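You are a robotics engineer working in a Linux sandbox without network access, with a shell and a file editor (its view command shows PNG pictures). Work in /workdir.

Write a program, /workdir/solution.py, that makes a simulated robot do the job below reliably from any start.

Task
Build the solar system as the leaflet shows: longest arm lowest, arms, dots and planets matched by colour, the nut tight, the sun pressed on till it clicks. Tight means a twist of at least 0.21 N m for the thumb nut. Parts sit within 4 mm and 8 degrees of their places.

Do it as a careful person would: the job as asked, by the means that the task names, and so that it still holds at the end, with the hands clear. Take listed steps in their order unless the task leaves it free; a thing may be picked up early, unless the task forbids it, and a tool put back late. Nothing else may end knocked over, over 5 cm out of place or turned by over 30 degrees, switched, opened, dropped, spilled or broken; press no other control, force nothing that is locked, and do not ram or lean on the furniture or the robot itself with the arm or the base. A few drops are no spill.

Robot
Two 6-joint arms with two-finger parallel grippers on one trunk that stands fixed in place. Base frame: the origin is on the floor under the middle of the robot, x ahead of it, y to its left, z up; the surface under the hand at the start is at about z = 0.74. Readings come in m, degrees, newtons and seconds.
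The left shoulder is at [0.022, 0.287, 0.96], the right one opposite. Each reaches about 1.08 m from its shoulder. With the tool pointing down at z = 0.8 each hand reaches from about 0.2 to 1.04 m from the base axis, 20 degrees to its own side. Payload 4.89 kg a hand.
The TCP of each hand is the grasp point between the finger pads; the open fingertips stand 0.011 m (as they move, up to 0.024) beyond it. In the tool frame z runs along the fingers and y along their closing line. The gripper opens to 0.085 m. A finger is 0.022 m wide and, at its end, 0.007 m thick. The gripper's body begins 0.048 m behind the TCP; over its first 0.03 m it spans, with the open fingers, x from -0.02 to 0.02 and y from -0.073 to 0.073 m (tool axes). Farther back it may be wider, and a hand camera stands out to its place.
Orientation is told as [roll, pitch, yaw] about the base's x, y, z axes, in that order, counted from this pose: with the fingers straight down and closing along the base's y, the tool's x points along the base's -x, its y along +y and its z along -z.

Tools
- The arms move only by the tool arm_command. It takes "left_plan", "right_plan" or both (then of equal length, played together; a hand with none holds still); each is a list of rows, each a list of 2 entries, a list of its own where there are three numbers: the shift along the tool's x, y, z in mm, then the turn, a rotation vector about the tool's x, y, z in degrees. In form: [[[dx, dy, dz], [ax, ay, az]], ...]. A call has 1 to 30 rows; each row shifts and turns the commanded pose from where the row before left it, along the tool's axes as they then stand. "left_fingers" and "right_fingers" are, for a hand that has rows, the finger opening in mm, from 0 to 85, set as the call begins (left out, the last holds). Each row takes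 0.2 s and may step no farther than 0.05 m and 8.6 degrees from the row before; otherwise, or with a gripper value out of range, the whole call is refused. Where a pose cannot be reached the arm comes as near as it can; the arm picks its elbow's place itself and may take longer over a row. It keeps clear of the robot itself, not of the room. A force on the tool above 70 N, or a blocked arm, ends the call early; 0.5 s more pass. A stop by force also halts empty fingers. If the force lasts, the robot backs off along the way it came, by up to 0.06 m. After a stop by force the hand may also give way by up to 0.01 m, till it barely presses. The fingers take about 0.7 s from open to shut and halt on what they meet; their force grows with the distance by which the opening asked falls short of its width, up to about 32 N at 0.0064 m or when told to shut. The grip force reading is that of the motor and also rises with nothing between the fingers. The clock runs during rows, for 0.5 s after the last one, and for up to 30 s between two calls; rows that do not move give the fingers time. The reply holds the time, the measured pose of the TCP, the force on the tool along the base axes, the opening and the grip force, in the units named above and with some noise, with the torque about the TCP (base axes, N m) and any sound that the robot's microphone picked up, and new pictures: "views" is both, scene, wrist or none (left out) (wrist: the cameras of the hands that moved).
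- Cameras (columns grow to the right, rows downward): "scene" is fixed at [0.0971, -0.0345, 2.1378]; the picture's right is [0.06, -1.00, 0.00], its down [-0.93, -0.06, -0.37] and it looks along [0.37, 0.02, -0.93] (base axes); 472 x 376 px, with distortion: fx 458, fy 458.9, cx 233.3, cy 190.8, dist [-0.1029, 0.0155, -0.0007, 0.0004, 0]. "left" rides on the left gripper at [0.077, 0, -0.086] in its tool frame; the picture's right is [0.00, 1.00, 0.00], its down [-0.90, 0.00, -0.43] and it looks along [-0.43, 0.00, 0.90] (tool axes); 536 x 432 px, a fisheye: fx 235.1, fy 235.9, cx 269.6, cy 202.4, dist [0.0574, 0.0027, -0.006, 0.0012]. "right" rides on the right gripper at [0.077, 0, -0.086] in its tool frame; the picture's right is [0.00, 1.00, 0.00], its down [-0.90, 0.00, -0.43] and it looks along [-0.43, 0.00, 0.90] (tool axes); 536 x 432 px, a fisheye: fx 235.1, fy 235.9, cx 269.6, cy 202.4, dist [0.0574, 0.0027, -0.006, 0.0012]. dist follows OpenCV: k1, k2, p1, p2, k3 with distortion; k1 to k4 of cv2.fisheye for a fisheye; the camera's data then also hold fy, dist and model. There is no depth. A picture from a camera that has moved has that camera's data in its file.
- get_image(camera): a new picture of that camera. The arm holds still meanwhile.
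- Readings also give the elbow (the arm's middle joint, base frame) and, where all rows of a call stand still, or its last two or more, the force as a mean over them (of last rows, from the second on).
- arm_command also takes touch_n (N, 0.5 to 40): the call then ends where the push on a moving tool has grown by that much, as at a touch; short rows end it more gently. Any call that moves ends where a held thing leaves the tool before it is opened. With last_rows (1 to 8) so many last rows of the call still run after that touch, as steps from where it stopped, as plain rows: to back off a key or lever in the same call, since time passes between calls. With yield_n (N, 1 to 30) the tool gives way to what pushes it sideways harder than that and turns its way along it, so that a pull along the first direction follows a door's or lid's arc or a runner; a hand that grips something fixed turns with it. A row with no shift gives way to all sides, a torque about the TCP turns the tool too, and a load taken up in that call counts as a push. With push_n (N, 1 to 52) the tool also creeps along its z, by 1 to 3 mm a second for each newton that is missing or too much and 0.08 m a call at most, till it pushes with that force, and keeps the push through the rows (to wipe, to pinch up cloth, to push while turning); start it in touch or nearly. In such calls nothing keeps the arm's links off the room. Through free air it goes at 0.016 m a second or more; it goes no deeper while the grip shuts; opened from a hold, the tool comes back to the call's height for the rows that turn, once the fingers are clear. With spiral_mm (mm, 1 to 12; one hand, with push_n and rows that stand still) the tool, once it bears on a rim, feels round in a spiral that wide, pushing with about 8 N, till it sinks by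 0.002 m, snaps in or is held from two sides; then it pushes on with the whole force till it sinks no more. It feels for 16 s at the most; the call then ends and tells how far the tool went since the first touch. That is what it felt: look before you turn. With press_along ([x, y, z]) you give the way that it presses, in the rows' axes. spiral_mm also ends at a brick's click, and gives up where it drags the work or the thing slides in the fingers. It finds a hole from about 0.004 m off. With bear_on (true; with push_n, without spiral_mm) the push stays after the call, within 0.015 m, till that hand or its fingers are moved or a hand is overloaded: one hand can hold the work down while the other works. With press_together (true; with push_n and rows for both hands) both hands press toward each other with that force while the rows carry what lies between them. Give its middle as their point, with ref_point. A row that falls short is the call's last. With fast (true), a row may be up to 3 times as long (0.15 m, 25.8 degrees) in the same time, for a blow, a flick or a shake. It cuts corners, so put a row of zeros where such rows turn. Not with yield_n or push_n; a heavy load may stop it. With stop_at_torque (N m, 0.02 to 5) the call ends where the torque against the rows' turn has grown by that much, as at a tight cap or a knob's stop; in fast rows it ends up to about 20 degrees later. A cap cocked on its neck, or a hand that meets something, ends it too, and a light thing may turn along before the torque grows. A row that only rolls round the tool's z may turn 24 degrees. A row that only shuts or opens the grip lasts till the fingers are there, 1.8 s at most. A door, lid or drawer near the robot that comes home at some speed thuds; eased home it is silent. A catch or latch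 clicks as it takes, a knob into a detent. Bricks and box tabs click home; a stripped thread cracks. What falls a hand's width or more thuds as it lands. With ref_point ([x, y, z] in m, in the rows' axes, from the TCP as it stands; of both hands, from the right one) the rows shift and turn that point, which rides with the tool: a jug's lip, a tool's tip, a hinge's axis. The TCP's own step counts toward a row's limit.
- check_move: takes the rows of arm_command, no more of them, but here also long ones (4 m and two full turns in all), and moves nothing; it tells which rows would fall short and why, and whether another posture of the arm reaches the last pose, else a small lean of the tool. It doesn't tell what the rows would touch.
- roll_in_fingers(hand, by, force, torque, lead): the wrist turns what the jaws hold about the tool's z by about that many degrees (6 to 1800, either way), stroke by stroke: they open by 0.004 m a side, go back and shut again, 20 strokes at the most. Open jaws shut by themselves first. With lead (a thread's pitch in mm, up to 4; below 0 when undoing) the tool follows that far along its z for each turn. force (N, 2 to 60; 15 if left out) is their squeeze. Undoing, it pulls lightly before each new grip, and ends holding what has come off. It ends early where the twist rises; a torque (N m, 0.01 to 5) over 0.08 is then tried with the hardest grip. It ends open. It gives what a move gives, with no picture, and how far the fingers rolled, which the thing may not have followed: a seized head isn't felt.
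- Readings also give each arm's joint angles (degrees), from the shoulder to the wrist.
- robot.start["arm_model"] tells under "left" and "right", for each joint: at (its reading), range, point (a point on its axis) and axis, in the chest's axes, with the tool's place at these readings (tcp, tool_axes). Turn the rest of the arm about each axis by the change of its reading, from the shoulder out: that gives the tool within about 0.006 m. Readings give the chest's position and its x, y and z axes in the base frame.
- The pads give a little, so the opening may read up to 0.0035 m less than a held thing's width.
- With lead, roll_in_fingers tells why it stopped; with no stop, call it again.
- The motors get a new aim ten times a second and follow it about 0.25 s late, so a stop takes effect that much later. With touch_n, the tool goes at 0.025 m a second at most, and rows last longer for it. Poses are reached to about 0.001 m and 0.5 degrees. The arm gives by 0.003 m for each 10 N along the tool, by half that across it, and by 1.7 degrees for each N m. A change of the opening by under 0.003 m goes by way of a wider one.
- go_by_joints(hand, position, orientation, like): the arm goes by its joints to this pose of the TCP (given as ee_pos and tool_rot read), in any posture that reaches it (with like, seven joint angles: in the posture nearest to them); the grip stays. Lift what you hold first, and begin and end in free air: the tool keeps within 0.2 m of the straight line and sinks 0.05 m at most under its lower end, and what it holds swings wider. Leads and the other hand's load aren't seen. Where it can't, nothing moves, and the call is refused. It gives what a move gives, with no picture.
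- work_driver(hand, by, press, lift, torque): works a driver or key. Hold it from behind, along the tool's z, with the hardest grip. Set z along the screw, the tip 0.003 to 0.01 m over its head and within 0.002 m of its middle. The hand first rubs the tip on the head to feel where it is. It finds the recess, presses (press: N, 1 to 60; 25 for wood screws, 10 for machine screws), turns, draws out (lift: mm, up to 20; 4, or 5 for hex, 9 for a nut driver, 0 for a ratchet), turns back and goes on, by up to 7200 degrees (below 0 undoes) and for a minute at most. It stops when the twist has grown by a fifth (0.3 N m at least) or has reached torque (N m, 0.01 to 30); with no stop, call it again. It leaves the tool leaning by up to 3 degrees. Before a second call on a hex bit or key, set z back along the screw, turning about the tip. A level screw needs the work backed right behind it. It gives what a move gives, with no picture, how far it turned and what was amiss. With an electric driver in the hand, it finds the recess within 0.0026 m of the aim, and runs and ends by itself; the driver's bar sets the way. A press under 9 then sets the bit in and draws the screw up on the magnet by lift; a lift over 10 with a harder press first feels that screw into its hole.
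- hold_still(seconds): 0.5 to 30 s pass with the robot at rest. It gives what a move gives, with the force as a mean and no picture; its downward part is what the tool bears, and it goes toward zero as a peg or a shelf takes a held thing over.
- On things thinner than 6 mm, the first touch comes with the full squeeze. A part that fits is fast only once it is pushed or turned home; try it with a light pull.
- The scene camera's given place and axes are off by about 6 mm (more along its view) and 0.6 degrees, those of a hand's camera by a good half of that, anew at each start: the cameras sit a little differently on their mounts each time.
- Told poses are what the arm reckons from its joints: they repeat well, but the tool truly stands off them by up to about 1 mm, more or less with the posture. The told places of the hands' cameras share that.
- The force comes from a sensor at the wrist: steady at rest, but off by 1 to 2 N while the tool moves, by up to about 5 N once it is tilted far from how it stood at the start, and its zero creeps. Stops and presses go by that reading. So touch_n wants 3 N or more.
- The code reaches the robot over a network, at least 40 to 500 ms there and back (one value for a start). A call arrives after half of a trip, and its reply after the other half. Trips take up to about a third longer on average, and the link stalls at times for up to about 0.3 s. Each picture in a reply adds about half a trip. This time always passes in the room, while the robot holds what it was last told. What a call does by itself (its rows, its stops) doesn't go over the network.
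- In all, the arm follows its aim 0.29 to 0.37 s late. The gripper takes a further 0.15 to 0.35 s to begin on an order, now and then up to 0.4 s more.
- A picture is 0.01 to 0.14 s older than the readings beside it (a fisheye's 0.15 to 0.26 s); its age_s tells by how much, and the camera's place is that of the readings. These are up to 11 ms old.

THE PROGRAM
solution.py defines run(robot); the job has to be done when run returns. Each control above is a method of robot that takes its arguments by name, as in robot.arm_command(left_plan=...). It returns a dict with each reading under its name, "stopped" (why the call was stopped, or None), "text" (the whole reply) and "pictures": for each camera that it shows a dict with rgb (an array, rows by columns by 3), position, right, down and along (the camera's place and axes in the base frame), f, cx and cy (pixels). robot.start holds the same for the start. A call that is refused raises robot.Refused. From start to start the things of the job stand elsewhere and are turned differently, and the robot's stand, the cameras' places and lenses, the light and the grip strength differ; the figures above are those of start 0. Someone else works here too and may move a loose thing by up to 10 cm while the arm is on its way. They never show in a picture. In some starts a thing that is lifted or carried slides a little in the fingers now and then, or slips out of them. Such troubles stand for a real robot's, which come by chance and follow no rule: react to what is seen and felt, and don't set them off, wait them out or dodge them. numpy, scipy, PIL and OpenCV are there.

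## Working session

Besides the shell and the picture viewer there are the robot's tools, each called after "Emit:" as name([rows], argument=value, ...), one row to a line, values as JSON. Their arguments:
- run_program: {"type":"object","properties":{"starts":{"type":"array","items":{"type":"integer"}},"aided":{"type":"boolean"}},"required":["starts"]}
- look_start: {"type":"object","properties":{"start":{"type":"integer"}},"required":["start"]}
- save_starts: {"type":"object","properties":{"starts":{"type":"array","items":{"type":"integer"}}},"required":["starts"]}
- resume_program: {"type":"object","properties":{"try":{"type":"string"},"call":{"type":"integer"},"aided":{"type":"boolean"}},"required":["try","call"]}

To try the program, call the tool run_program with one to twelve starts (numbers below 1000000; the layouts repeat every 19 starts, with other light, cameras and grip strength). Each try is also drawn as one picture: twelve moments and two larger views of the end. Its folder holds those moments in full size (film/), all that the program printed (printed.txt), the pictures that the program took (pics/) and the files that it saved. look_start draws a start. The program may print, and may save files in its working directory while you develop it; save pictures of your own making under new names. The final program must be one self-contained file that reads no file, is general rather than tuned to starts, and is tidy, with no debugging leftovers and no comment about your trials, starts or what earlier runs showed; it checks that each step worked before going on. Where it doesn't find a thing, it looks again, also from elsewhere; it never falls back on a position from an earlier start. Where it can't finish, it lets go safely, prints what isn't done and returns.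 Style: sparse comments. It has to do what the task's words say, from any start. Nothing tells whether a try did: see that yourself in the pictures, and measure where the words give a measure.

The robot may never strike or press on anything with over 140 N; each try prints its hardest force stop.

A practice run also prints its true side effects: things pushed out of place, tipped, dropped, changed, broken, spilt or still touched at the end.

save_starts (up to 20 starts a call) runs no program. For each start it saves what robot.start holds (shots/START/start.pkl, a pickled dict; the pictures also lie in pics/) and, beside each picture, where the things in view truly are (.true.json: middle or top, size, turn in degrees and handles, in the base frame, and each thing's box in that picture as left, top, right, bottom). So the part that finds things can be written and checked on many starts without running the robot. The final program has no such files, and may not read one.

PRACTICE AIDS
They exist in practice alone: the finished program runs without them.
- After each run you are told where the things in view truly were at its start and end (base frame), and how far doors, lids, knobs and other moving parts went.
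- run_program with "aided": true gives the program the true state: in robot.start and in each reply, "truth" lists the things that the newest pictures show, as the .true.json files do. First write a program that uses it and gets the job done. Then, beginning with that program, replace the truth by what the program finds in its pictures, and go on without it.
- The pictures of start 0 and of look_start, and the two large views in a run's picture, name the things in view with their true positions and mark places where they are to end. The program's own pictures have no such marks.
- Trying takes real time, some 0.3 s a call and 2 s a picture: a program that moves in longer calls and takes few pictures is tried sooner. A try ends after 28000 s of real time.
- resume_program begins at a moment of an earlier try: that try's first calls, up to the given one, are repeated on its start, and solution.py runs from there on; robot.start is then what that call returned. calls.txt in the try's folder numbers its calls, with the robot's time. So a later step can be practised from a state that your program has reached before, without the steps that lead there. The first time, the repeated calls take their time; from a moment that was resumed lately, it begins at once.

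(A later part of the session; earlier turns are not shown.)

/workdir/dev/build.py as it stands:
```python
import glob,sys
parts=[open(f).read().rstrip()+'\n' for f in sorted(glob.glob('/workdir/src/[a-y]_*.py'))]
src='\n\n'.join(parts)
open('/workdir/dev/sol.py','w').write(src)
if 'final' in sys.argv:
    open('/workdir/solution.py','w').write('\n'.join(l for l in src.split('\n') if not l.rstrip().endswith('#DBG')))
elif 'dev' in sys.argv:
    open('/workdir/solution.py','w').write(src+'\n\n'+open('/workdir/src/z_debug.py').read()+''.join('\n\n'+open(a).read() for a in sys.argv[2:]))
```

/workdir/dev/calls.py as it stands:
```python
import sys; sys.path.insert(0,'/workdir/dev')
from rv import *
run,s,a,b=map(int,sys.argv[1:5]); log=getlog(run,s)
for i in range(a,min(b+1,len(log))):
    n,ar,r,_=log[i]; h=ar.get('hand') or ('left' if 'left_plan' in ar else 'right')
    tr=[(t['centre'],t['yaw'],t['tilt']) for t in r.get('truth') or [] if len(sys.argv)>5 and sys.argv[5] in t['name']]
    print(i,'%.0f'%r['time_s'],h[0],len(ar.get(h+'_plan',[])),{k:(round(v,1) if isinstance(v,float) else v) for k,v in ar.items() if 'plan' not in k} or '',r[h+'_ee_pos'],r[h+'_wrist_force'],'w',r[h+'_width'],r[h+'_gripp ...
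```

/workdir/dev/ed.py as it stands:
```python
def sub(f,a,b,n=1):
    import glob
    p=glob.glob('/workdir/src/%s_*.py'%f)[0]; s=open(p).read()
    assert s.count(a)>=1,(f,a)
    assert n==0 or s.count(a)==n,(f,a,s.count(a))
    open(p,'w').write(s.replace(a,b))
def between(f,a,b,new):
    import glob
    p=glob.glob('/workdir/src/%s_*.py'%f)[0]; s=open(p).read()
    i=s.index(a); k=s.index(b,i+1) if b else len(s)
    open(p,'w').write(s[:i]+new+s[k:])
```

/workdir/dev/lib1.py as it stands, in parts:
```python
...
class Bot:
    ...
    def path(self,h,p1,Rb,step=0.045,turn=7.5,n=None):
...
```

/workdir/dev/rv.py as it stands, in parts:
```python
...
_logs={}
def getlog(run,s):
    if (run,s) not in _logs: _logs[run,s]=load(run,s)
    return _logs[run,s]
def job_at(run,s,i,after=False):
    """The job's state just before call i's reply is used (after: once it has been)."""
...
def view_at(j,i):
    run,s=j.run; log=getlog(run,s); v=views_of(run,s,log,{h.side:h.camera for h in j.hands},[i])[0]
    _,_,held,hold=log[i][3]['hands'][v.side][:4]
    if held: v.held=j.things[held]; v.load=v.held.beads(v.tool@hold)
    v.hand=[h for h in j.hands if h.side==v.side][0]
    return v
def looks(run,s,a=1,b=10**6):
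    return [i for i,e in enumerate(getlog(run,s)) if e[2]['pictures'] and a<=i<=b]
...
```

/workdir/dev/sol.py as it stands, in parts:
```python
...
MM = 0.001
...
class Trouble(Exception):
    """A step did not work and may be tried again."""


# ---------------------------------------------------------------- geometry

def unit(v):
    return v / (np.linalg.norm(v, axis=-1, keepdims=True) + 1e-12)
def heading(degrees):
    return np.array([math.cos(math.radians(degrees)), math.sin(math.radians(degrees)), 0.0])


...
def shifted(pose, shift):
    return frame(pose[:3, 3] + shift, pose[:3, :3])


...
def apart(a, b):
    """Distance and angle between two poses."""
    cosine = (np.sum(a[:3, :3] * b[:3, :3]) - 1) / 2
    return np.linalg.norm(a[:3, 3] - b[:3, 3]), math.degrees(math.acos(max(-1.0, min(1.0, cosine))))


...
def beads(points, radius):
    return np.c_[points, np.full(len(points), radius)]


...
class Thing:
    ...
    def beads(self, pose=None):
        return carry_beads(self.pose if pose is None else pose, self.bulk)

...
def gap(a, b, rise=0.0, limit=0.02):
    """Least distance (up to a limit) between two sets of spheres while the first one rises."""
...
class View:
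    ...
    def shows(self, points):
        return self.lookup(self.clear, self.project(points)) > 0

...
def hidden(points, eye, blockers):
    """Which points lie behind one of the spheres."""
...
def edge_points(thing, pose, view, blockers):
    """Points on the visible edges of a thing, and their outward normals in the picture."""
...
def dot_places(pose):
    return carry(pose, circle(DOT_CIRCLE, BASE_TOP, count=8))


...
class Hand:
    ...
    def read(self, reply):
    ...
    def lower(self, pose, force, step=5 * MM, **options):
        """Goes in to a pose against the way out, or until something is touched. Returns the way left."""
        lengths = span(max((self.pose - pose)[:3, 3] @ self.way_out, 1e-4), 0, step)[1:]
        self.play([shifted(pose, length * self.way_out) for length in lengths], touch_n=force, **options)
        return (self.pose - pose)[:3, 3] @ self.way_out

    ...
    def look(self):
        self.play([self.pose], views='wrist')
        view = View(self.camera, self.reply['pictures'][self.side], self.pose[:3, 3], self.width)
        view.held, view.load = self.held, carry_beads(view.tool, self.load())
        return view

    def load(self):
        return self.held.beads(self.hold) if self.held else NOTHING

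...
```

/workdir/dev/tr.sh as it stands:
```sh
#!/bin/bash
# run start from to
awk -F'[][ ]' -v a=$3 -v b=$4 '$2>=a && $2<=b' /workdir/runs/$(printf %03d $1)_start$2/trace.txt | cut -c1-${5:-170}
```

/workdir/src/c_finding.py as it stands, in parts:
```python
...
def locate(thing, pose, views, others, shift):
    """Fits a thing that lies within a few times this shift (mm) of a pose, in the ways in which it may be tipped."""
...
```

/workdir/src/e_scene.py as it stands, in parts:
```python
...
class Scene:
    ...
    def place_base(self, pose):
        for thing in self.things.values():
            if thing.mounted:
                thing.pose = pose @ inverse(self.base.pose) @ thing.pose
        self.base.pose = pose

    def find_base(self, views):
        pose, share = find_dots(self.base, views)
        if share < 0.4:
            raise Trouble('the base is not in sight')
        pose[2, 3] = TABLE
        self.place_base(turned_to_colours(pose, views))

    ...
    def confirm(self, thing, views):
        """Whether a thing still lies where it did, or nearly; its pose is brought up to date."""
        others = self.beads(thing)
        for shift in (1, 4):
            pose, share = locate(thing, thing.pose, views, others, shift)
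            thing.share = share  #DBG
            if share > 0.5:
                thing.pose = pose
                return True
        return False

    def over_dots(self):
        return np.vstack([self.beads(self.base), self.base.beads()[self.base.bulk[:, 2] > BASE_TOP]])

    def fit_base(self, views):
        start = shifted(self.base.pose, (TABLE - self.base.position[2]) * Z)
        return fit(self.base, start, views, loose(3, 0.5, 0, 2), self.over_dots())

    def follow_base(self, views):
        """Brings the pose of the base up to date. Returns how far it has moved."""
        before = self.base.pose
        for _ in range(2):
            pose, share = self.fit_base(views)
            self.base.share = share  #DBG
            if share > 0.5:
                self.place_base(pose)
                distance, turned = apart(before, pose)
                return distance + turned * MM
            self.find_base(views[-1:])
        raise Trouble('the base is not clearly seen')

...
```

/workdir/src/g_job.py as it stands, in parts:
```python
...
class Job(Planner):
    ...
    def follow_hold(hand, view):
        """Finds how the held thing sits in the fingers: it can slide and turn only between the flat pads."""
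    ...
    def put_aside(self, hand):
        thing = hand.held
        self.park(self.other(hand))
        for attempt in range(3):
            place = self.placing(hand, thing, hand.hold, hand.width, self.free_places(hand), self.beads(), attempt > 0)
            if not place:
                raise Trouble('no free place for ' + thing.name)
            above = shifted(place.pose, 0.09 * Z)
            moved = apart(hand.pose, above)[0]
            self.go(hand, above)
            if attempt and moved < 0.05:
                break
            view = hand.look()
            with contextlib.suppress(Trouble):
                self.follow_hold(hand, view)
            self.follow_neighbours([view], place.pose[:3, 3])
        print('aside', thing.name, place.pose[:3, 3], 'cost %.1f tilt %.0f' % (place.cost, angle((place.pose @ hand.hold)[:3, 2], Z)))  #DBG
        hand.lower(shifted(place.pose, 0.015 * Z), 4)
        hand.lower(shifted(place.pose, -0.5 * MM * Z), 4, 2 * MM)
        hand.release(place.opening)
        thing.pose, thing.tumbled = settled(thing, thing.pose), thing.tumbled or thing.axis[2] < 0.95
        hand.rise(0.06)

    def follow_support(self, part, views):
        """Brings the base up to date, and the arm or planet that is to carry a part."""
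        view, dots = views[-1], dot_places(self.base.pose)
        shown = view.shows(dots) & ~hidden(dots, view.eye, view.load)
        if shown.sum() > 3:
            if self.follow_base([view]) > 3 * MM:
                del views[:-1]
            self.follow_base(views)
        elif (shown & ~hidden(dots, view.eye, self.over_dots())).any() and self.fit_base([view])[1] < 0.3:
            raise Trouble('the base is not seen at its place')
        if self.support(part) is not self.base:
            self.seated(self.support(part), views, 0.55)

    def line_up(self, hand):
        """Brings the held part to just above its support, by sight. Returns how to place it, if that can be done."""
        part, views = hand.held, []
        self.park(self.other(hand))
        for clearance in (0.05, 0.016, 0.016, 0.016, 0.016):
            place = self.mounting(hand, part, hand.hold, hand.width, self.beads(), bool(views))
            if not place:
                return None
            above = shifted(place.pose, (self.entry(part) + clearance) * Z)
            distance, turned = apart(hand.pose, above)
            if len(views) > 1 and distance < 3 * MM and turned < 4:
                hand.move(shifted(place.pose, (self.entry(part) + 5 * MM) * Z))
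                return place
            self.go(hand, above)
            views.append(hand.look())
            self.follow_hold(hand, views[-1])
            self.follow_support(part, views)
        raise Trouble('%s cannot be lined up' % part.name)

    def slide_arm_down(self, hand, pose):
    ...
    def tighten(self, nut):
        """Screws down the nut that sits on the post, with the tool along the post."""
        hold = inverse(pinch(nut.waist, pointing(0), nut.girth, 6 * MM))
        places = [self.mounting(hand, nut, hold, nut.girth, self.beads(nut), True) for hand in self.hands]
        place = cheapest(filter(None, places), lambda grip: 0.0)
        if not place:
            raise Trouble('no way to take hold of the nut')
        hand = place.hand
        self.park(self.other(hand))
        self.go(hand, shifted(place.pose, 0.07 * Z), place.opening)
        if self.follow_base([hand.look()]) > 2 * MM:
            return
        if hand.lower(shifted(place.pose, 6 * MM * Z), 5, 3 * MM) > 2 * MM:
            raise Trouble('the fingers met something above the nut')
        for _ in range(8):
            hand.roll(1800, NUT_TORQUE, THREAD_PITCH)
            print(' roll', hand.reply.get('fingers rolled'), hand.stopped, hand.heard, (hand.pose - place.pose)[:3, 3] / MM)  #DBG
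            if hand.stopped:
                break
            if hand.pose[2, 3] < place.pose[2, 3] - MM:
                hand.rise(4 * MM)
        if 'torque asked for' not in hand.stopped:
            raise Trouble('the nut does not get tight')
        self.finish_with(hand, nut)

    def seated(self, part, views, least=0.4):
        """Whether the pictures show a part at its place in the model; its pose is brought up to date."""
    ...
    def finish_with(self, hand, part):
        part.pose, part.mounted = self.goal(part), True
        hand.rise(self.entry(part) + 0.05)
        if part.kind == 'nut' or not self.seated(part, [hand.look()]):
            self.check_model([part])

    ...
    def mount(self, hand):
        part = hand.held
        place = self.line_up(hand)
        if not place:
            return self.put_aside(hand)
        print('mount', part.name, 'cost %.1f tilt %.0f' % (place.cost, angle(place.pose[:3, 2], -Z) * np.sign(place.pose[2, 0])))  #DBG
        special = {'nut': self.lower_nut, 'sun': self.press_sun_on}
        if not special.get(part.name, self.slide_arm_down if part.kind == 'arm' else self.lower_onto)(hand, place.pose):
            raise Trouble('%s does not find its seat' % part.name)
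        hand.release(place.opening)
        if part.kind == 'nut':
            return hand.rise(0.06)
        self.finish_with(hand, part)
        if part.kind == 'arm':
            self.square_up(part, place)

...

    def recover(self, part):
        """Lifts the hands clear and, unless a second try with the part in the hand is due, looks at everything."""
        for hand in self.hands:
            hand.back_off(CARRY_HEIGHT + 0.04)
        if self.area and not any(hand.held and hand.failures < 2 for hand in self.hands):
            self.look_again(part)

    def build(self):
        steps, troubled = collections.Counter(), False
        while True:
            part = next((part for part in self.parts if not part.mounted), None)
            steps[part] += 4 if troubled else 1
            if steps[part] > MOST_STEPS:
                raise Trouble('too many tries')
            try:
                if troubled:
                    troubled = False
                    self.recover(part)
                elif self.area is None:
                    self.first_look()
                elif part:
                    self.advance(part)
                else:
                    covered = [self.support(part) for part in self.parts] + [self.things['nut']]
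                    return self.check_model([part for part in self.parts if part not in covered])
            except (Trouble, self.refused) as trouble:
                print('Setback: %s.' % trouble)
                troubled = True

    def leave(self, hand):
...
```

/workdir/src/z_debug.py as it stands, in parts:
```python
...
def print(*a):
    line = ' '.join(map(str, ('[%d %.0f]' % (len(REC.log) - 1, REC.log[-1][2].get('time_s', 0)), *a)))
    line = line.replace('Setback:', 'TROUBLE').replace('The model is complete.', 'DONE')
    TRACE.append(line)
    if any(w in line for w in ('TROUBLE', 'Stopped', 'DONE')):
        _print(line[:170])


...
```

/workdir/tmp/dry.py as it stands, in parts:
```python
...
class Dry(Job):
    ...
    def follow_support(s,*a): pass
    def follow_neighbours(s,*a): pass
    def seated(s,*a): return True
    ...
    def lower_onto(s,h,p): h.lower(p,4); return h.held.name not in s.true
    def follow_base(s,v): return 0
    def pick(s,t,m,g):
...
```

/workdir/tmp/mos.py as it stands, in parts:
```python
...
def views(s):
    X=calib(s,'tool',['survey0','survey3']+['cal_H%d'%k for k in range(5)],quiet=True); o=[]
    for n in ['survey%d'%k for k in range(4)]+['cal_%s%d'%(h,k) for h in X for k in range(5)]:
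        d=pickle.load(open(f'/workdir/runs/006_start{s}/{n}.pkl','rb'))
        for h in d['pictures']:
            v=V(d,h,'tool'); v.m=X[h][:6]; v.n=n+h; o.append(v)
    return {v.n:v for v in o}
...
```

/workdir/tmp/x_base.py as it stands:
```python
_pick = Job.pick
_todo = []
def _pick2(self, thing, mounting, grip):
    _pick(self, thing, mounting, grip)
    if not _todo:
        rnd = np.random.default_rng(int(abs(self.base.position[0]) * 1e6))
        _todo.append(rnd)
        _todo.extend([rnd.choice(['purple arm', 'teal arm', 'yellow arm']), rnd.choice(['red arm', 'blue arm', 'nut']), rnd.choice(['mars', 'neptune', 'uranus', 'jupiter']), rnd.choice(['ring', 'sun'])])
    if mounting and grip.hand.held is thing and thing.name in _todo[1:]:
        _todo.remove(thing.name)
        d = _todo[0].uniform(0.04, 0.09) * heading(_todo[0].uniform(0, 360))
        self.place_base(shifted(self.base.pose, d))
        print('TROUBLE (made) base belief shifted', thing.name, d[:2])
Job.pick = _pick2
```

Emit:
run_program(starts=[171,176,180,186], aided=true)

```text
start 171: the program ran to its end; ended at 2276 s after 866 calls; force stops 0; side effects: none; picture: runs/021_start171/film.png
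truly, at the start (base frame, m): solar system base middle [0.715, 0.05, 0.818], turned -90.0 degrees; purple planet arm middle [0.704, 0.406, 0.806], turned 75.0 degrees; model neptune middle [0.674, -0.083, 0.755], turned -90.0 degrees; teal planet arm middle [0.551, 0.179, 0.8], turned -101.0 degrees; model uranus middle [0.526, 0.035, 0.755], turned -154.0 degrees; yellow planet arm middle [0.866, 0.326, 0.794], turned -24.0 degrees; model saturn middle [0.775, -0.171, 0.768], turned -72.0 degrees; planet ring middle [0.691, -0.361, 0.757], turned -54.0 degrees; orange planet arm middle [0.555, 0.361, 0.788], turned 101.0 degrees; model jupiter middle [0.798, -0.074, 0.761], turned 98.0 degrees; red planet arm middle [0.75, 0.2, 0.782], turned -141.0 degrees; model mars middle [0.704, -0.149, 0.75], turned -49.0 degrees; blue planet arm middle [0.552, -0.264, 0.776], turned -77.0 degrees; model earth middle [0.672, -0.459, 0.752], turned 130.0 degrees; white planet arm middle [0.643, -0.277, 0.77], turned 173.0 degrees; model venus middle [0.497, -0.354, 0.752], turned -34.0 degrees
truly, at the end (base frame, m): solar system base middle [0.771, 0.085, 0.818], turned -90.0 degrees; purple planet arm middle [0.772, 0.004, 0.828], turned -89.0 degrees; model neptune middle [0.773, -0.088, 0.9], turned -60.0 degrees; teal planet arm middle [0.822, 0.136, 0.834], turned 46.0 degrees; model uranus middle [0.879, 0.195, 0.9], turned -154.0 degrees; yellow planet arm middle [0.708, 0.084, 0.84], turned -179.0 degrees; model saturn middle [0.635, 0.083, 0.903], turned -57.0 degrees; planet ring middle [0.634, 0.083, 0.902], turned -90.0 degrees; orange planet arm middle [0.81, 0.046, 0.846], turned -45.0 degrees; model jupiter middle [0.855, 0.002, 0.906], turned 112.0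 degrees; red planet arm middle [0.771, 0.13, 0.852], turned 91.0 degrees; model mars middle [0.77, 0.185, 0.894], turned -124.0 degrees; blue planet arm middle [0.745, 0.058, 0.858], turned -135.0 degrees; model earth middle [0.711, 0.025, 0.896], turned 160.0 degrees; white planet arm middle [0.8, 0.084, 0.863], turned 0.0 degrees; model venus middle [0.839, 0.084, 0.896], turned -93.0 degrees
[102 262] TROUBLE (made) base belief shifted purple arm [0.06 0.04]
[105 272] TROUBLE the base is not seen at its place.
[134 339] TROUBLE purple arm is not seen at its place.
[300 779] TROUBLE (made) base belief shifted blue arm [-0.08  0.04]
[308 800] TROUBLE blue arm does not find its seat.
[318 821] TROUBLE blue arm does not find its seat.
[389 979] TROUBLE white arm slipped out of the fingers.
[503 1425] TROUBLE (made) base belief shifted mars [ 0.04 -0.06]
[543 1519] TROUBLE venus slipped out of the fingers.
[641 1747] TROUBLE mercury is not in sight.
[678 1820] TROUBLE mercury is not in sight.
[847 2230] TROUBLE (made) base belief shifted sun [ 0.07 -0.03]
[865 2270] DONE

start 176: the program ran to its end; ended at 2114 s after 687 calls; force stops 0; side effects: none; picture: runs/021_start176/film.png
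truly, at the start (base frame, m): solar system base middle [0.651, 0.182, 0.818], turned -50.0 degrees; purple planet arm middle [0.676, 0.45, 0.806], turned 83.0 degrees; model neptune middle [0.848, -0.021, 0.755], turned -46.0 degrees; teal planet arm middle [0.517, 0.419, 0.8], turned 94.0 degrees; model uranus middle [0.69, -0.232, 0.755], turned 63.0 degrees; yellow planet arm middle [0.871, 0.288, 0.794], turned 49.0 degrees; model saturn middle [0.764, -0.105, 0.758], turned 21.0 degrees; planet ring middle [0.678, -0.309, 0.757], turned -85.0 degrees; orange planet arm middle [0.593, 0.402, 0.788], turned 104.0 degrees; model jupiter middle [0.761, -0.046, 0.761], turned -34.0 degrees; red planet arm middle [0.746, 0.436, 0.782], turned 99.0 degrees; model mars middle [0.568, -0.35, 0.75], turned 142.0 degrees; blue planet arm middle [0.559, -0.158, 0.776], turned 96.0 degrees; model earth middle [0.879, -0.184, 0.752], turned 30.0 degrees; white planet arm middle [0.66, -0.097, 0.77], turned 34.0 degrees; model venus middle [0.804, -0.194, 0.762], turned -163.0 degrees
truly, at the end (base frame, m): solar system base middle [0.651, 0.182, 0.818], turned -50.0 degrees; purple planet arm middle [0.704, 0.12, 0.828], turned -50.0 degrees; model neptune middle [0.762, 0.051, 0.9], turned 13.0 degrees; teal planet arm middle [0.657, 0.254, 0.834], turned 85.0 degrees; model uranus middle [0.664, 0.335, 0.9], turned -43.0 degrees; yellow planet arm middle [0.604, 0.14, 0.84], turned -138.0 degrees; model saturn middle [0.55, 0.091, 0.903], turned -129.0 degrees; planet ring middle [0.55, 0.091, 0.902], turned -83.0 degrees; orange planet arm middle [0.706, 0.178, 0.846], turned -5.0 degrees; model jupiter middle [0.769, 0.172, 0.906], turned -4.0 degrees; red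 planet arm middle [0.622, 0.217, 0.852], turned 130.0 degrees; model mars middle [0.587, 0.258, 0.894], turned 158.0 degrees; blue planet arm middle [0.649, 0.145, 0.858], turned -95.0 degrees; model earth middle [0.645, 0.099, 0.896], turned 90.0 degrees; white planet arm middle [0.674, 0.201, 0.863], turned 40.0 degrees; model venus middle [0.703, 0.226, 0.896], turned -12.0 degrees
[87 257] TROUBLE (made) base belief shifted teal arm [-0.04  0.04]
[126 370] TROUBLE the base is not seen at its place.
[132 380] TROUBLE the base is not seen at its place.
[161 450] TROUBLE teal arm slipped out of the fingers.
[366 1039] TROUBLE nut slipped out of the fingers.
[405 1146] TROUBLE (made) base belief shifted nut [ 0.04 -0.07]
[518 1635] TROUBLE the fingers shut to 0 mm on neptune.
[620 1924] TROUBLE (made) base belief shifted jupiter [ 0.06 -0.05]
[620 1924] TROUBLE no clear way for the left hand.
[666 2056] TROUBLE (made) base belief shifted sun [-0.05  0.03]
[686 2108] DONE

start 180: the program ran to its end; ended at 1599 s after 617 calls; force stops 0; side effects: none; picture: runs/021_start180/film.png
truly, at the start (base frame, m): solar system base middle [0.552, -0.046, 0.818], turned -87.0 degrees; purple planet arm middle [0.539, 0.346, 0.806], turned 72.0 degrees; model neptune middle [0.491, -0.343, 0.755], turned -132.0 degrees; teal planet arm middle [0.529, 0.149, 0.8], turned 10.0 degrees; model uranus middle [0.743, 0.029, 0.755], turned 33.0 degrees; yellow planet arm middle [0.743, 0.206, 0.794], turned 113.0 degrees; model saturn middle [0.544, -0.41, 0.777], turned 73.0 degrees; planet ring middle [0.52, -0.41, 0.757], turned -90.0 degrees; orange planet arm middle [0.44, 0.336, 0.788], turned 90.0 degrees; model jupiter middle [0.74, -0.337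, 0.761], turned 44.0 degrees; red planet arm middle [0.643, 0.293, 0.782], turned 99.0 degrees; model mars middle [0.653, -0.282, 0.76], turned 60.0 degrees; blue planet arm middle [0.389, -0.133, 0.776], turned -13.0 degrees; model earth middle [0.466, -0.428, 0.752], turned -105.0 degrees; white planet arm middle [0.533, -0.217, 0.77], turned -91.0 degrees; model venus middle [0.664, -0.491, 0.752], turned 2.0 degrees
truly, at the end (base frame, m): solar system base middle [0.552, -0.046, 0.818], turned -87.0 degrees; purple planet arm middle [0.556, -0.127, 0.828], turned -87.0 degrees; model neptune middle [0.562, -0.218, 0.9], turned -101.0 degrees; teal planet arm middle [0.6, 0.008, 0.834], turned 49.0 degrees; model uranus middle [0.653, 0.07, 0.9], turned 3.0 degrees; yellow planet arm middle [0.489, -0.049, 0.84], turned -176.0 degrees; model saturn middle [0.416, -0.054, 0.903], turned -98.0 degrees; planet ring middle [0.415, -0.054, 0.902], turned -76.0 degrees; orange planet arm middle [0.593, -0.081, 0.846], turned -41.0 degrees; model jupiter middle [0.641, -0.124, 0.906], turned 29.0 degrees; red planet arm middle [0.549, -0.001, 0.852], turned 94.0 degrees; model mars middle [0.545, 0.054, 0.894], turned 89.0 degrees; blue planet arm middle [0.527, -0.073, 0.858], turned -132.0 degrees; model earth middle [0.496, -0.108, 0.896], turned -105.0 degrees; white planet arm middle [0.581, -0.044, 0.863], turned 3.0 degrees; model venus middle [0.619, -0.042, 0.896], turned 47.0 degrees
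[81 198] TROUBLE (made) base belief shifted purple arm [ 0.06 -0.05]
[105 261] TROUBLE no way to take hold of purple arm.
[268 669] TROUBLE (made) base belief shifted blue arm [ 0.01 -0.07]
[481 1299] TROUBLE the base is not seen at its place.
[489 1319] TROUBLE the base is not seen at its place.
[553 1449] TROUBLE (made) base belief shifted jupiter [-0.05 -0.06]
[591 1530] TROUBLE (made) base belief shifted sun [-0.06  0.02]
[591 1530] TROUBLE no clear way for the left hand.
[616 1594] DONE

start 186: the program ran to its end; ended at 2226 s after 864 calls; force stops 0; side effects: solar sun on the floor; picture: runs/021_start186/film.png
truly, at the start (base frame, m): solar system base middle [0.549, -0.003, 0.818], turned 172.0 degrees; purple planet arm middle [0.503, 0.313, 0.806], turned 93.0 degrees; model neptune middle [0.574, -0.469, 0.755], turned -132.0 degrees; teal planet arm middle [0.427, 0.368, 0.8], turned 103.0 degrees; model uranus middle [0.676, -0.191, 0.755], turned 103.0 degrees; yellow planet arm middle [0.728, 0.237, 0.794], turned 50.0 degrees; model saturn middle [0.632, -0.365, 0.758], turned 127.0 degrees; planet ring middle [0.501, -0.401, 0.757], turned -106.0 degrees; orange planet arm middle [0.439, 0.149, 0.788], turned -14.0 degrees; model jupiter middle [0.516, -0.136, 0.761], turned -88.0 degrees; red planet arm middle [0.565, 0.222, 0.782], turned 93.0 degrees; model mars middle [0.756, -0.138, 0.75], turned -173.0 degrees; blue planet arm middle [0.367, -0.269, 0.776], turned -92.0 degrees; model earth middle [0.433, -0.133, 0.752], turned 94.0 degrees; white planet arm middle [0.462, -0.241, 0.77], turned -113.0 degrees; model venus middle [0.506, -0.468, 0.752], turned -33.0 degrees
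truly, at the end (base frame, m): solar system base middle [0.549, -0.003, 0.818], turned 172.0 degrees; purple planet arm middle [0.468, 0.008, 0.828], turned 172.0 degrees; model neptune middle [0.379, 0.02, 0.9], turned -101.0 degrees; teal planet arm middle [0.593, -0.061, 0.834], turned -53.0 degrees; model uranus middle [0.643, -0.126, 0.9], turned 28.0 degrees; yellow planet arm middle [0.557, 0.06, 0.84], turned 82.0 degrees; model saturn middle [0.566, 0.131, 0.903], turned -147.0 degrees; planet ring middle [0.566, 0.131, 0.902], turned -78.0 degrees; orange planet arm middle [0.506, -0.036, 0.846], turned -143.0 degrees; model jupiter middle [0.456, -0.075, 0.905], turned -119.0 degrees; red planet arm middle [0.594, -0.009, 0.852], turned -8.0 degrees; model mars middle [0.648, -0.017, 0.895], turned 172.0 degrees; blue planet arm middle [0.526, 0.026, 0.858], turned 127.0 degrees; model earth middle [0.498, 0.064, 0.896], turned 110.0 degrees; white planet arm middle [0.545, -0.032, 0.863], turned -98.0 degrees; model venus middle [0.539, -0.07, 0.896], turned 57.0 degrees
[65 160] TROUBLE (made) base belief shifted purple arm [0.05 0.  ]
[171 436] TROUBLE (made) base belief shifted blue arm [ 0.08 -0.02]
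[173 442] TROUBLE the base is not seen at its place.
[179 451] TROUBLE the base is not seen at its place.
[453 1221] TROUBLE (made) base belief shifted jupiter [-0.01 -0.06]
[453 1221] TROUBLE no clear way for the right hand.
[463 1245] TROUBLE the base is not seen at its place.
[543 1414] TROUBLE (made) base belief shifted sun [0.06 0.06]
[545 1419] TROUBLE the base is not clearly seen.
[573 1550] TROUBLE sun is not in sight.
[605 1615] TROUBLE sun is not in sight.
[638 1688] TROUBLE sun is not in sight.
[666 1750] TROUBLE sun is not in sight.
[698 1830] TROUBLE sun is not in sight.
[732 1911] TROUBLE sun is not in sight.
[763 1982] TROUBLE sun is not in sight.
[791 2043] TROUBLE sun is not in sight.
[826 2130] TROUBLE sun is not in sight.
[857 2203] TROUBLE sun is not in sight.
[857 2203] Stopped: too many tries. Not done: sun.
```

```bash
cd /workdir; bash dev/tr.sh 21 186 543 574 | cut -c1-150; python3 dev/calls.py 21 186 543 573 | cut -c1-150 | sed -n '1,4p;16,31p'; echo; bash dev/tr.sh 21 171 102 135 | cut -c1-130|grep -v hold; echo; bash dev/tr.sh 21 180 470 490 | cut -c1-120; python3 dev/rv.py 21 3 0.8 440 186:545 186:573 180:481 171:105 171:641:mercury 171:678:mercury
```

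```text
[543 1414]  hold sun 0.63/0.63 [0.16 0.27 0.13] [0. 0. 0.] 
[543 1414] edge sun NONE of 115
[543 1414] TROUBLE (made) base belief shifted sun [0.06 0.06]
[545 1419]  hold sun 0.67/0.67 [-0.02  0.31 -0.01] [0. 0. 0.] 
[545 1419] TROUBLE the base is not clearly seen.
[548 1430]  inspect dark 0.54 [-0.22 -0.48  0.18] [ 0.36 -0.01  0.93]
[551 1441]  hold sun 0.65/0.65 [0.2  0.36 0.16] [0. 0. 0.] 
[552 1442] aside sun [ 0.52 -0.17  0.77] cost 0.8 tilt 0
[558 1487] hole from above [-0.73 -0.27  0.62] 0.01
[560 1493] hole from above [-0.89  0.19  0.41] 0.02
[560 1493] pick sun right aside cost 0.3 tilt -0 share 1.00 
[565 1503]  hold sun 0.99/0.99 [-0.02  0.45 -0.02] [0. 0. 0.] 
[567 1508]  hold sun 0.92/0.92 [0.07 0.38 0.06] [0. 0. 0.] 
[567 1508] aside sun [ 0.48 -0.01  0.77] cost 0.7 tilt 1
[573 1550] moved sun 0.00011590227168210612 (np.float64(0.0), 0.0)
[573 1550] TROUBLE sun is not in sight.
543 1414 r 1 {'views': 'wrist'} [0.3821, -0.0781, 0.8246] [0.8, 0.8, -0.2] w 0.0525 32.9  
544 1418 r 13  [0.6028, 0.0522, 0.9803] [0.6, 0.7, -0.6] w 0.0525 33.1  
545 1419 r 1 {'views': 'wrist'} [0.6028, 0.0522, 0.9804] [0.9, 0.6, -0.7] w 0.0525 32.7  
546 1425 r 23  [0.5232, -0.0094, 1.0315] [-0.7, 1.4, -3.5] w 0.0515 30.9  
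558 1487 r 1 {'views': 'wrist'} [0.4891, -0.1378, 0.9316] [0.2, 0.7, 0.6] w 0.0851 0.0  
559 1492 r 17 {'right_fingers': 66.0} [0.5172, -0.1734, 0.8235] [0.2, 0.5, 0.5] w 0.0664 0.1  
560 1493 r 1 {'views': 'wrist'} [0.5172, -0.1734, 0.8236] [0.3, 0.3, 0.3] w 0.0664 0.1  
561 1494 r 3 {'right_fingers': 66.0} [0.5166, -0.1718, 0.8161] [0.0, 0.1, 0.3] w 0.0664 0.0  
562 1498 r 16 {'touch_n': 5} [0.5164, -0.1717, 0.7693] [0.4, 0.5, 1.2] w 0.0664 0.0  
563 1500 r 2 {'right_fingers': 0.0} [0.5164, -0.1718, 0.7696] [0.1, 0.4, 0.5] w 0.052 32.4  
564 1502 r 5  [0.5161, -0.172, 0.8245] [0.3, 0.8, 0.0] w 0.052 31.9  
565 1503 r 1 {'views': 'wrist'} [0.5161, -0.172, 0.8245] [-0.1, 0.5, 0.1] w 0.052 32.9  
566 1507 r 14  [0.4791, -0.0116, 0.8598] [0.7, 0.4, -0.2] w 0.052 32.4  
567 1508 r 1 {'views': 'wrist'} [0.479, -0.0117, 0.8599] [0.8, 0.4, -0.3] w 0.052 32.9  
568 1511 r 16 {'touch_n': 4} [0.4782, -0.0118, 0.8242] [0.3, 0.9, 1.8] w 0.052 32.3 stopped in row 10 (right hand): the forc 
569 1512 r 28 {'touch_n': 4} [0.4782, -0.0118, 0.8241] [0.5, 1.1, 1.4] w 0.052 32.5 stopped in row 3 (right hand): the force 
570 1514 r 2 {'right_fingers': 64.0} [0.4782, -0.0118, 0.8241] [0.2, 0.6, 0.4] w 0.0648 0.0  
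571 1515 r 5  [0.4784, -0.0112, 0.8843] [0.5, 0.8, -0.5] w 0.0648 0.1  thud
572 1549 r 15 {'right_fingers': 85.0} [0.4831, -0.0548, 0.9306] [-0.2, 0.9, 0.4] w 0.0851 0.1  
573 1550 r 1 {'views': 'wrist'} [0.4831, -0.0547, 0.9307] [-0.2, 0.7, -0.1] w 0.0851 0.0  

[102 262] TROUBLE (made) base belief shifted purple arm [0.06 0.04]
[105 272] TROUBLE the base is not seen at its place.
[112 282] mount purple arm cost 1.9 tilt 45
[114 291]   slide 72.52546924316283 [832.  132.4] [-0.3, 45.2, 99.3] [2.4 0.9 0.4] 
[115 297]   slide 20.425469243162908 [831.6 132.1] [-0.3, 45.2, 99.4] [2.2 0.9 0.3] 
[116 300]   slide 4.725469243162861 [832.2 132.2] [-0.2, 45.7, 99.4] [1.4 0.8 8.9] 
[116 300]  down 0 left 0.2 [1.4 0.8 8.9] [ 0.75 -0.13] [-0.28 -0.12 -0.1 ]
[119 305]  seated purple arm 0.88 [0.64 0.08 0.2 ] [-0.    0.08 -1.2 ]
[126 321]  seated purple arm 0.03 [-0.2   0.19 -0.51] [-0.01  0.14  0.57]
[134 339]  seated purple arm 0.02 [ 0.43 -0.42 -0.17] [0.06 0.1  0.61]
[134 339] TROUBLE purple arm is not seen at its place.

[470 1275] hole from above [-0.16 -0.22  0.96] -0.0
[472 1278] hole from above [-0.14  0.22  0.97] 0.0
[474 1284] hole from above [-0.28 -0.07  0.96] 0.01
[474 1284] pick saturn right mount cost 0.9 tilt 20 share 0.86 
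[479 1294]  hold saturn 0.75/0.77 [-0.04  0.42 -0.03] [0. 0. 0.] 
[481 1299]  hold saturn 0.92/0.96 [-0.07  0.25 -0.06] [0. 0. 0.] 
[481 1299] TROUBLE the base is not seen at its place.
[486 1311]  inspect dark 0.50 [ 2.19 -3.2  -1.8 ] [-0.22 -0.05  0.97]
[489 1319]  hold saturn 0.93/0.95 [0.02 0.21 0.01] [0. 0. 0.] 
[489 1319] TROUBLE the base is not seen at its place.
```

View /workdir/tmp/a.png

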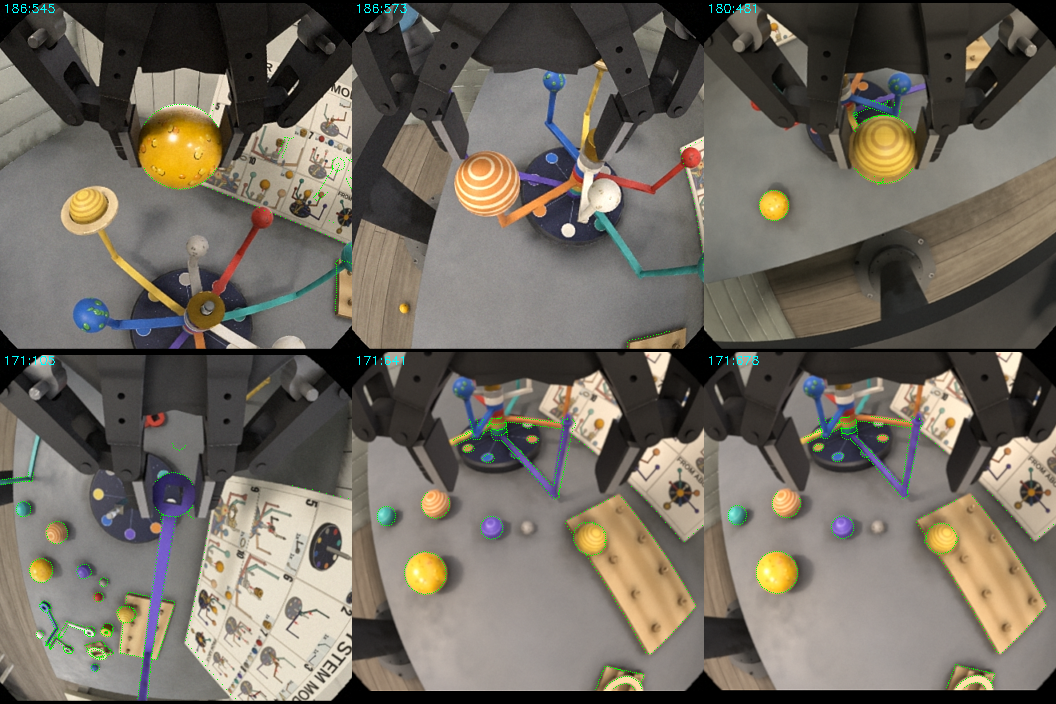

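```bash
cd /workdir
grep -n "^def locate" -A22 src/c_finding.py; cat > tmp/t9.py <<'E'
import sys,re; sys.path.insert(0,'dev')
from rv import *
import rv
A=collections.defaultdict(list); M=[]; E=collections.defaultdict(list); rnd=np.random.default_rng(0)
for d in sorted(glob.glob('runs/0[1-9][0-9]_start*')):
    run,s=map(int,re.findall(r'\d+',d))
    if run<13 or not os.path.exists(d+'/log.pkl'): continue
    rv._logs.clear(); log=getlog(run,s)
    for l in open(d+'/trace.txt'):
        m=re.match(r'\[(\d+) \d+\] aside (\w+( arm)?)',l)
        if m:
            i=int(m[1]); side='left' if 'left_plan' in log[i+1][1] else 'right'
            if 'touch_n' in log[i+2][1]: A['arm' if m[3] else 'round'].append(round((log[i+2][2][side+'_ee_pos'][2]-log[i][2][side+'_ee_pos'][2]+0.09)/MM))
        m=re.match(r'\[(\d+) \d+\] (moved|pick) (\w+( arm)?)',l)
        if m and run>=15 and (m[2]=='moved' or m[3] in('mercury','grey arm','venus')):
            for i in looks(run,s,1,int(m[1]))[-1 if m[2]=='moved' else -2:]:
                j=job_at(run,s,i); v=view_at(j,i); t=j.things[m[3]]
                if t.pose is None: continue
                p,sh=locate(t,t.pose,[v],j.beads(t),1)
                if m[2]=='moved': M.append('%d %s %.2f %.0f'%(s,m[3],sh,apart(p,t.pose)[0]/MM))
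                else: E[m[3]].append(sh)
                q=shifted(t.pose,0.05*heading(rnd.uniform(0,360)))
                if gap(t.beads(q),j.beads())>0.003: E['empty '+m[3]].append(locate(t,q,[v],j.beads(t),1)[1])
for k,v in A.items(): print(k,len(v),sorted(v)[-22:])
print('; '.join(M))
for k,v in E.items():
    if len(v)>8: print(k,len(v),np.percentile(v,[0,5,25,50,75,95,100]).round(2))
E
python3 tmp/t9.py
```

```text
94:def locate(thing, pose, views, others, shift):
95-    """Fits a thing that lies within a few times this shift (mm) of a pose, in the ways in which it may be tipped."""
96-    position, lean = pose[:3, 3], 3 * shift * bool(thing.bodies or thing.rims)
97-    starts = [(pose, loose(shift, 2 * shift, lean, lean if thing.kind in ROUND else shift))]
98-    if thing.kind not in ROUND:
99-        upright = settled(thing, frame(position, turn(Z, bearing(pose[:, 0]))))
100-        if thing.kind != 'arm' or np.allclose(upright, pose, atol=MM):
101-            starts = []
102-        starts.insert(0, (upright, loose(shift, 0.1, 0, shift * (2 if thing.kind == 'stand' else 0.7))))
103-    elif thing.name == 'saturn' or thing.kind == 'nut' and thing.tumbled:
104-        leans = [(0, 0), (0, 180), *itertools.product(range(0, 360, 45), (40, 85) if thing.radius else (85,))]
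105-        starts += [(frame(position, turn(heading(yaw), lean)), loose(shift, 2 * shift, 9, 9)) for yaw, lean in leans]
106-    fits, floor = [], TABLE - (8 if thing.kind == 'arm' else 3) * MM
107-    for start, freedom in starts:
108-        pose, share = fit(thing, start, views, freedom, others, rough=True)
109-        if thing.lowest(pose) < floor:
110-            pose, share = fit(thing, settled(thing, start), views, np.delete(freedom, 2, 0), others, rough=True)
111-        fits.append((pose, share * (thing.lowest(pose) > floor - MM)))
112-    return max(fits, key=lambda found: found[1] + 0.03 * (found is fits[0]))
113-
114-
115-def likeliest(thing, tries, views, others, count=12):
116-    """Of the first guesses that leave room for the other things (spheres), the one that fits best, and its merit."""
arm 59 [0, 0, 0, 0, 0, 0, 0, 0, 0, 0, 1, 1, 1, 1, 1, 1, 1, 2, 3, 4, 5, 9]
round 100 [0, 0, 1, 1, 1, 1, 1, 1, 1, 1, 1, 1, 1, 1, 1, 1, 1, 1, 2, 2, 3, 54]
151 venus 0.00 2; 151 venus 0.38 3; 151 venus 0.15 4; 151 venus 0.02 2; 146 venus 0.04 2; 152 mercury 0.46 2; 160 jupiter 0.00 0; 163 white arm 0.00 1; 165 venus 0.11 3; 168 white arm 0.06 2; 168 venus 0.26 1; 170 venus 0.36 5; 171 mercury 0.42 1; 171 mercury 0.47 3; 176 teal arm 0.27 2; 186 sun 0.00 1
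grey arm 71 [0.   0.71 0.79 0.83 0.86 0.89 0.89]
empty grey arm 44 [0.   0.   0.   0.   0.06 0.22 0.26]
venus 98 [0.89 0.97 1.   1.   1.   1.   1.  ]
empty venus 85 [0.   0.   0.   0.   0.   0.12 0.15]
mercury 76 [0.   0.46 0.76 0.86 0.93 1.   1.  ]
empty mercury 64 [0.   0.   0.   0.   0.02 0.2  0.3 ]
```

```bash
cd /workdir && cat > tmp/t10.py <<'E'
import sys,re; sys.path.insert(0,'dev')
from rv import *
for run,s in ((15,151),(16,146),(19,165),(19,168),(19,170)):
    log=load(run,s); prev=0; out=[]
    for i,e in enumerate(log[1:],1):
        p=e[3]['poses']['venus'][0]; p=None if p is None else p[:3,3]
        if (p is None)!=(prev is None) or p is not None and np.linalg.norm(p-prev)>0.006: out.append('%d:%s'%(i,None if p is None else p.round(3).tolist()))
        prev=p
    tr=[t['centre'] for t in log[0][2].get('truth') or [] if 'venus' in t['name']]
    print(run,s,tr,' '.join(out[1:8]))
E
python3 tmp/t10.py; sed -n 115,135p src/c_finding.py
```

```text
15 151 [[0.586, -0.44, 0.752]] 56:[0.587, -0.44, 0.753] 342:[0.477, -0.222, 0.754] 346:[0.536, 0.046, 0.884] 349:[0.472, -0.183, 0.75] 373:[0.439, -0.303, 0.753] 408:[0.477, -0.183, 0.754] 412:[0.469, -0.17, 0.751]
16 146 [[0.598, -0.297, 0.752]] 56:[0.598, -0.298, 0.753] 338:[0.589, -0.141, 0.752] 343:[0.627, -0.137, 0.75] 364:[0.728, -0.121, 0.752] 385:[0.783, 0.149, 0.895]
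19 165 [] 56:[0.598, -0.298, 0.753] 407:[0.59, -0.14, 0.753] 412:[0.63, -0.161, 0.75] 451:[0.589, 0.314, 0.753] 476:[0.783, 0.15, 0.896]
19 168 [] 56:[0.612, -0.25, 0.753] 310:[0.534, -0.056, 0.753] 314:[0.522, -0.051, 0.749] 338:[0.494, 0.182, 0.753] 362:[0.628, 0.188, 0.897]
19 170 [] 56:[0.586, -0.44, 0.753] 403:[0.477, -0.222, 0.754] 410:[0.463, -0.221, 0.755] 428:[0.439, -0.321, 0.753] 452:[0.53, 0.05, 0.896]
def likeliest(thing, tries, views, others, count=12):
    """Of the first guesses that leave room for the other things (spheres), the one that fits best, and its merit."""
    best = None, 0.0
    for pose, score in tries:
        if not count or best[1] > 0.6 + 0.3 * score:
            break
        middle = thing.beads(pose)[:, :3].mean(0)
        near = best_views(views, middle, 8 if thing.kind == 'leaflet' else 5)
        # A thing that lies on top of another is nearer to the camera than it was guessed to be.
        ray = near[0].eye - middle if near else Z
        lifted = (shifted(pose, lift * MM * ray / max(ray[2], 0.05)) for lift in (0, 10, 20))
        pose = next((p for p in lifted if gap(thing.beads(p), others) > -7 * MM), None)
        if pose is not None:
            count -= 1
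            pose, share = locate(thing, pose, near, others, 3)
            merit = 0.7 * share + 0.3 * score
            if merit > best[1] and gap(thing.beads(pose), others) > -6 * MM:
                best = pose, merit
    return best
```

```bash
cd /workdir && python3 - <<'E'
import sys; sys.path.insert(0,'dev')
from ed import *
s=open('src/e_scene.py').read()
a=s.index('    def follow_base(self, views):'); b=s.index('    def follow_neighbours')
s=s[:a]+'''    def base_gone(self, view):
        """Whether a picture shows the places of some dots, and no dots there."""
        points = edge_points(self.base, self.base.pose, view, self.over_dots())[0]
        return len(points) > 20 and self.fit_base([view])[1] < 0.3

    def follow_base(self, views):
        """Brings the pose of the base up to date. Returns how far it has moved, infinite if it is not seen."""
        pose, share = self.fit_base(views)
        if share < 0.5:
            return math.inf
        distance, turned = apart(self.base.pose, pose)
        self.place_base(pose)
        return distance + turned * MM

'''+s[b:]
open('src/e_scene.py','w').write(s)
sub('e',"""        for shift in (1, 4):
            pose, share = locate(thing, thing.pose, views, others, shift)
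            thing.share = share  #DBG
            if share > 0.5:
""","""        for shift, least in [(1, 0.5), (4, 0.5)] + [(1, 0.32)] * (thing.colour == 'grey'):
            pose, share = locate(thing, thing.pose, views, others, shift)
            thing.share = share  #DBG
            if share > least:
""")
sub('a','''    """A step did not work and may be tried again."""
''','''    """A step did not work and may be tried again."""


class Miss(Trouble):
    """A part did not find its seat."""
''')
s=open('src/g_job.py').read()
a=s.index('    def follow_support'); b=s.index('        if self.support(part) is not self.base:\n            self.seated')
s=s[:a]+'''    def follow_support(self, part, views):
        """Brings the base up to date, and the arm or planet that is to carry a part."""
        view, dots = views[-1], dot_places(self.base.pose)
        if (view.shows(dots) & ~hidden(dots, view.eye, view.load)).sum() > 3:
            if 3 * MM < self.follow_base([view]) < math.inf:
                del views[:-1]
            self.follow_base(views)
'''+s[b:]
open('src/g_job.py','w').write(s)
sub('g',"""            self.follow_hold(hand, views[-1])
            self.follow_support""","""            self.follow_hold(hand, views[-1])
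            if not hand.failures and self.base_gone(views[-1]):
                raise Trouble('the base is not seen at its place')
            self.follow_support""")
sub('g',"""        if self.follow_base([hand.look()]) > 2 * MM:
            return
""","""        if self.follow_base([hand.look()]) > 2 * MM:
            raise Trouble('the base is not seen at its place')
""")
sub('g',"""        self.follow_base(views)
        for support in self.parts:""","""        if self.follow_base(views) == math.inf:
            self.find_base(views)
        for support in self.parts:""")
sub('g',"""        if part.kind == 'nut' or not self.seated(part, [hand.look()]):
""","""        view = hand.look()
        if part.kind == 'nut' or self.base_gone(view) or not self.seated(part, [view]):
""")
sub('g',"raise Trouble('%s does not find its seat' % part.name)","raise Miss('%s does not find its seat' % part.name)")
sub('g',"""        hand.lower(shifted(place.pose, -0.5 * MM * Z), 4, 2 * MM)
""","""        if hand.lower(shifted(place.pose, -0.5 * MM * Z), 4, 2 * MM) > 0.012 and hand.failures < 3:
            raise Trouble('%s met something above the table' % thing.name)
""")
sub('g','''    def recover(self, part):
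''','''    def recover(self, part, trouble):
''')
sub('g',"""        if self.area and not any(hand.held and hand.failures < 2 for hand in self.hands):
""","""        second_try = isinstance(trouble, Miss) and any(hand.held and hand.failures < 2 for hand in self.hands)
        if self.area and not second_try:
""")
sub('g',"steps, troubled = collections.Counter(), False","steps, setback = collections.Counter(), None")
sub('g',"4 if troubled else 1","4 if setback else 1")
sub('g',"""                if troubled:
                    troubled = False
                    self.recover(part)
""","""                if setback:
                    self.recover(part, setback)
                    setback = None
""")
sub('g',"                troubled = True\n","                setback = trouble\n")
E
python3 dev/build.py dev; sed -i 's/    def follow_base(s,v): return 0/    def follow_base(s,v): return 0\n    def base_gone(s,v): return False/' tmp/dry.py
cat > tmp/t7.py <<'E'
import sys,re; sys.path.insert(0,'dev')
from rv import *
import rv
sol.print=lambda *a:None
G=collections.Counter(); rnd=np.random.default_rng(0); low=[]; T=[]
for d in sorted(glob.glob('runs/01[789]_start*'))[int(sys.argv[1])::2]:
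    run,s=map(int,re.findall(r'\d+',d)); rv._logs.clear(); first=True
    for l in open(d+'/trace.txt'):
        m=re.match(r'\[(\d+) \d+\]  roll',l)
        if m and first:
            first=False; i=looks(run,s,1,int(m[1]))[-1]; j=job_at(run,s,i); v=view_at(j,i); T.append('%.2f/%.1f'%(j.fit_base([v])[1],j.follow_base([v])/MM))
        m=re.match(r'\[(\d+) \d+\] mount (\w+( arm)?)',l)
        if not m: continue
        ids=looks(run,s,1,int(m[1]))[-2:]+looks(run,s,int(m[1]))[:1]
        J=[job_at(run,s,i,True) for i in ids]; V=[view_at(j,i) for j,i in zip(J,ids)]
        for j,v in zip(J,V):
            n=len(edge_points(j.base,j.base.pose,v,j.over_dots())[0]); sh=j.fit_base([v])[1]
            if n>12 and sh<0.5: low.append('%s %d %.2f'%(m[2],n,sh))
        G['false alarm']+=any(j.base_gone(v) for j,v in zip(J,V))
        sh=rnd.uniform(0.02,0.1)*heading(rnd.uniform(0,360))
        for j in J: j.place_base(shifted(j.base.pose,sh))
        g=[j.base_gone(v) for j,v in zip(J,V)]
        G['before' if any(g[:2]) else 'after' if g[2] else 'never']+=1
print(dict(G),low,' '.join(T))
E
(python3 tmp/t7.py 0 & python3 tmp/t7.py 1; wait)
```

```text
{'false alarm': 0, 'before': 122, 'never': 36, 'after': 13} [] 0.85/0.6 0.82/0.6 0.84/0.8 0.91/1.4 0.76/1.0 0.72/0.5 0.75/0.5 0.88/0.9 0.89/0.5
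{'false alarm': 0, 'never': 41, 'before': 139, 'after': 17} [] 0.79/2.0 0.86/1.2 0.81/0.4 0.80/0.6 0.81/0.8 0.89/0.5 0.85/0.2 0.78/1.0 0.84/0.1 0.91/0.5
```

```bash
cd /workdir && python3 - <<'E'
import sys; sys.path.insert(0,'dev')
from ed import *
sub('g',"""        if self.follow_base([hand.look()]) > 2 * MM:
            raise Trouble('the base is not seen at its place')
""","""        moved = self.follow_base([hand.look()])
        if moved == math.inf:
            raise Trouble('the base is not seen at its place')
        if moved > 2 * MM:
            return
""")
sub('e',"len(points) > 20","len(points) > 12")
E
python3 dev/build.py dev; V=1 python3 tmp/dry.py 2 9 | tr ';' '\n' | grep "sim\|TROUBLE\|FAIL" | cut -c1-70; python3 dev/build.py dev tmp/x_base.py
```

```text
9 sim 987 cpu 28 calls 460 pics 139 pick white R aside 0.3 -0 
 TROUBLE mercury does not find its seat.
 TROUBLE jupiter does not find its seat.
```

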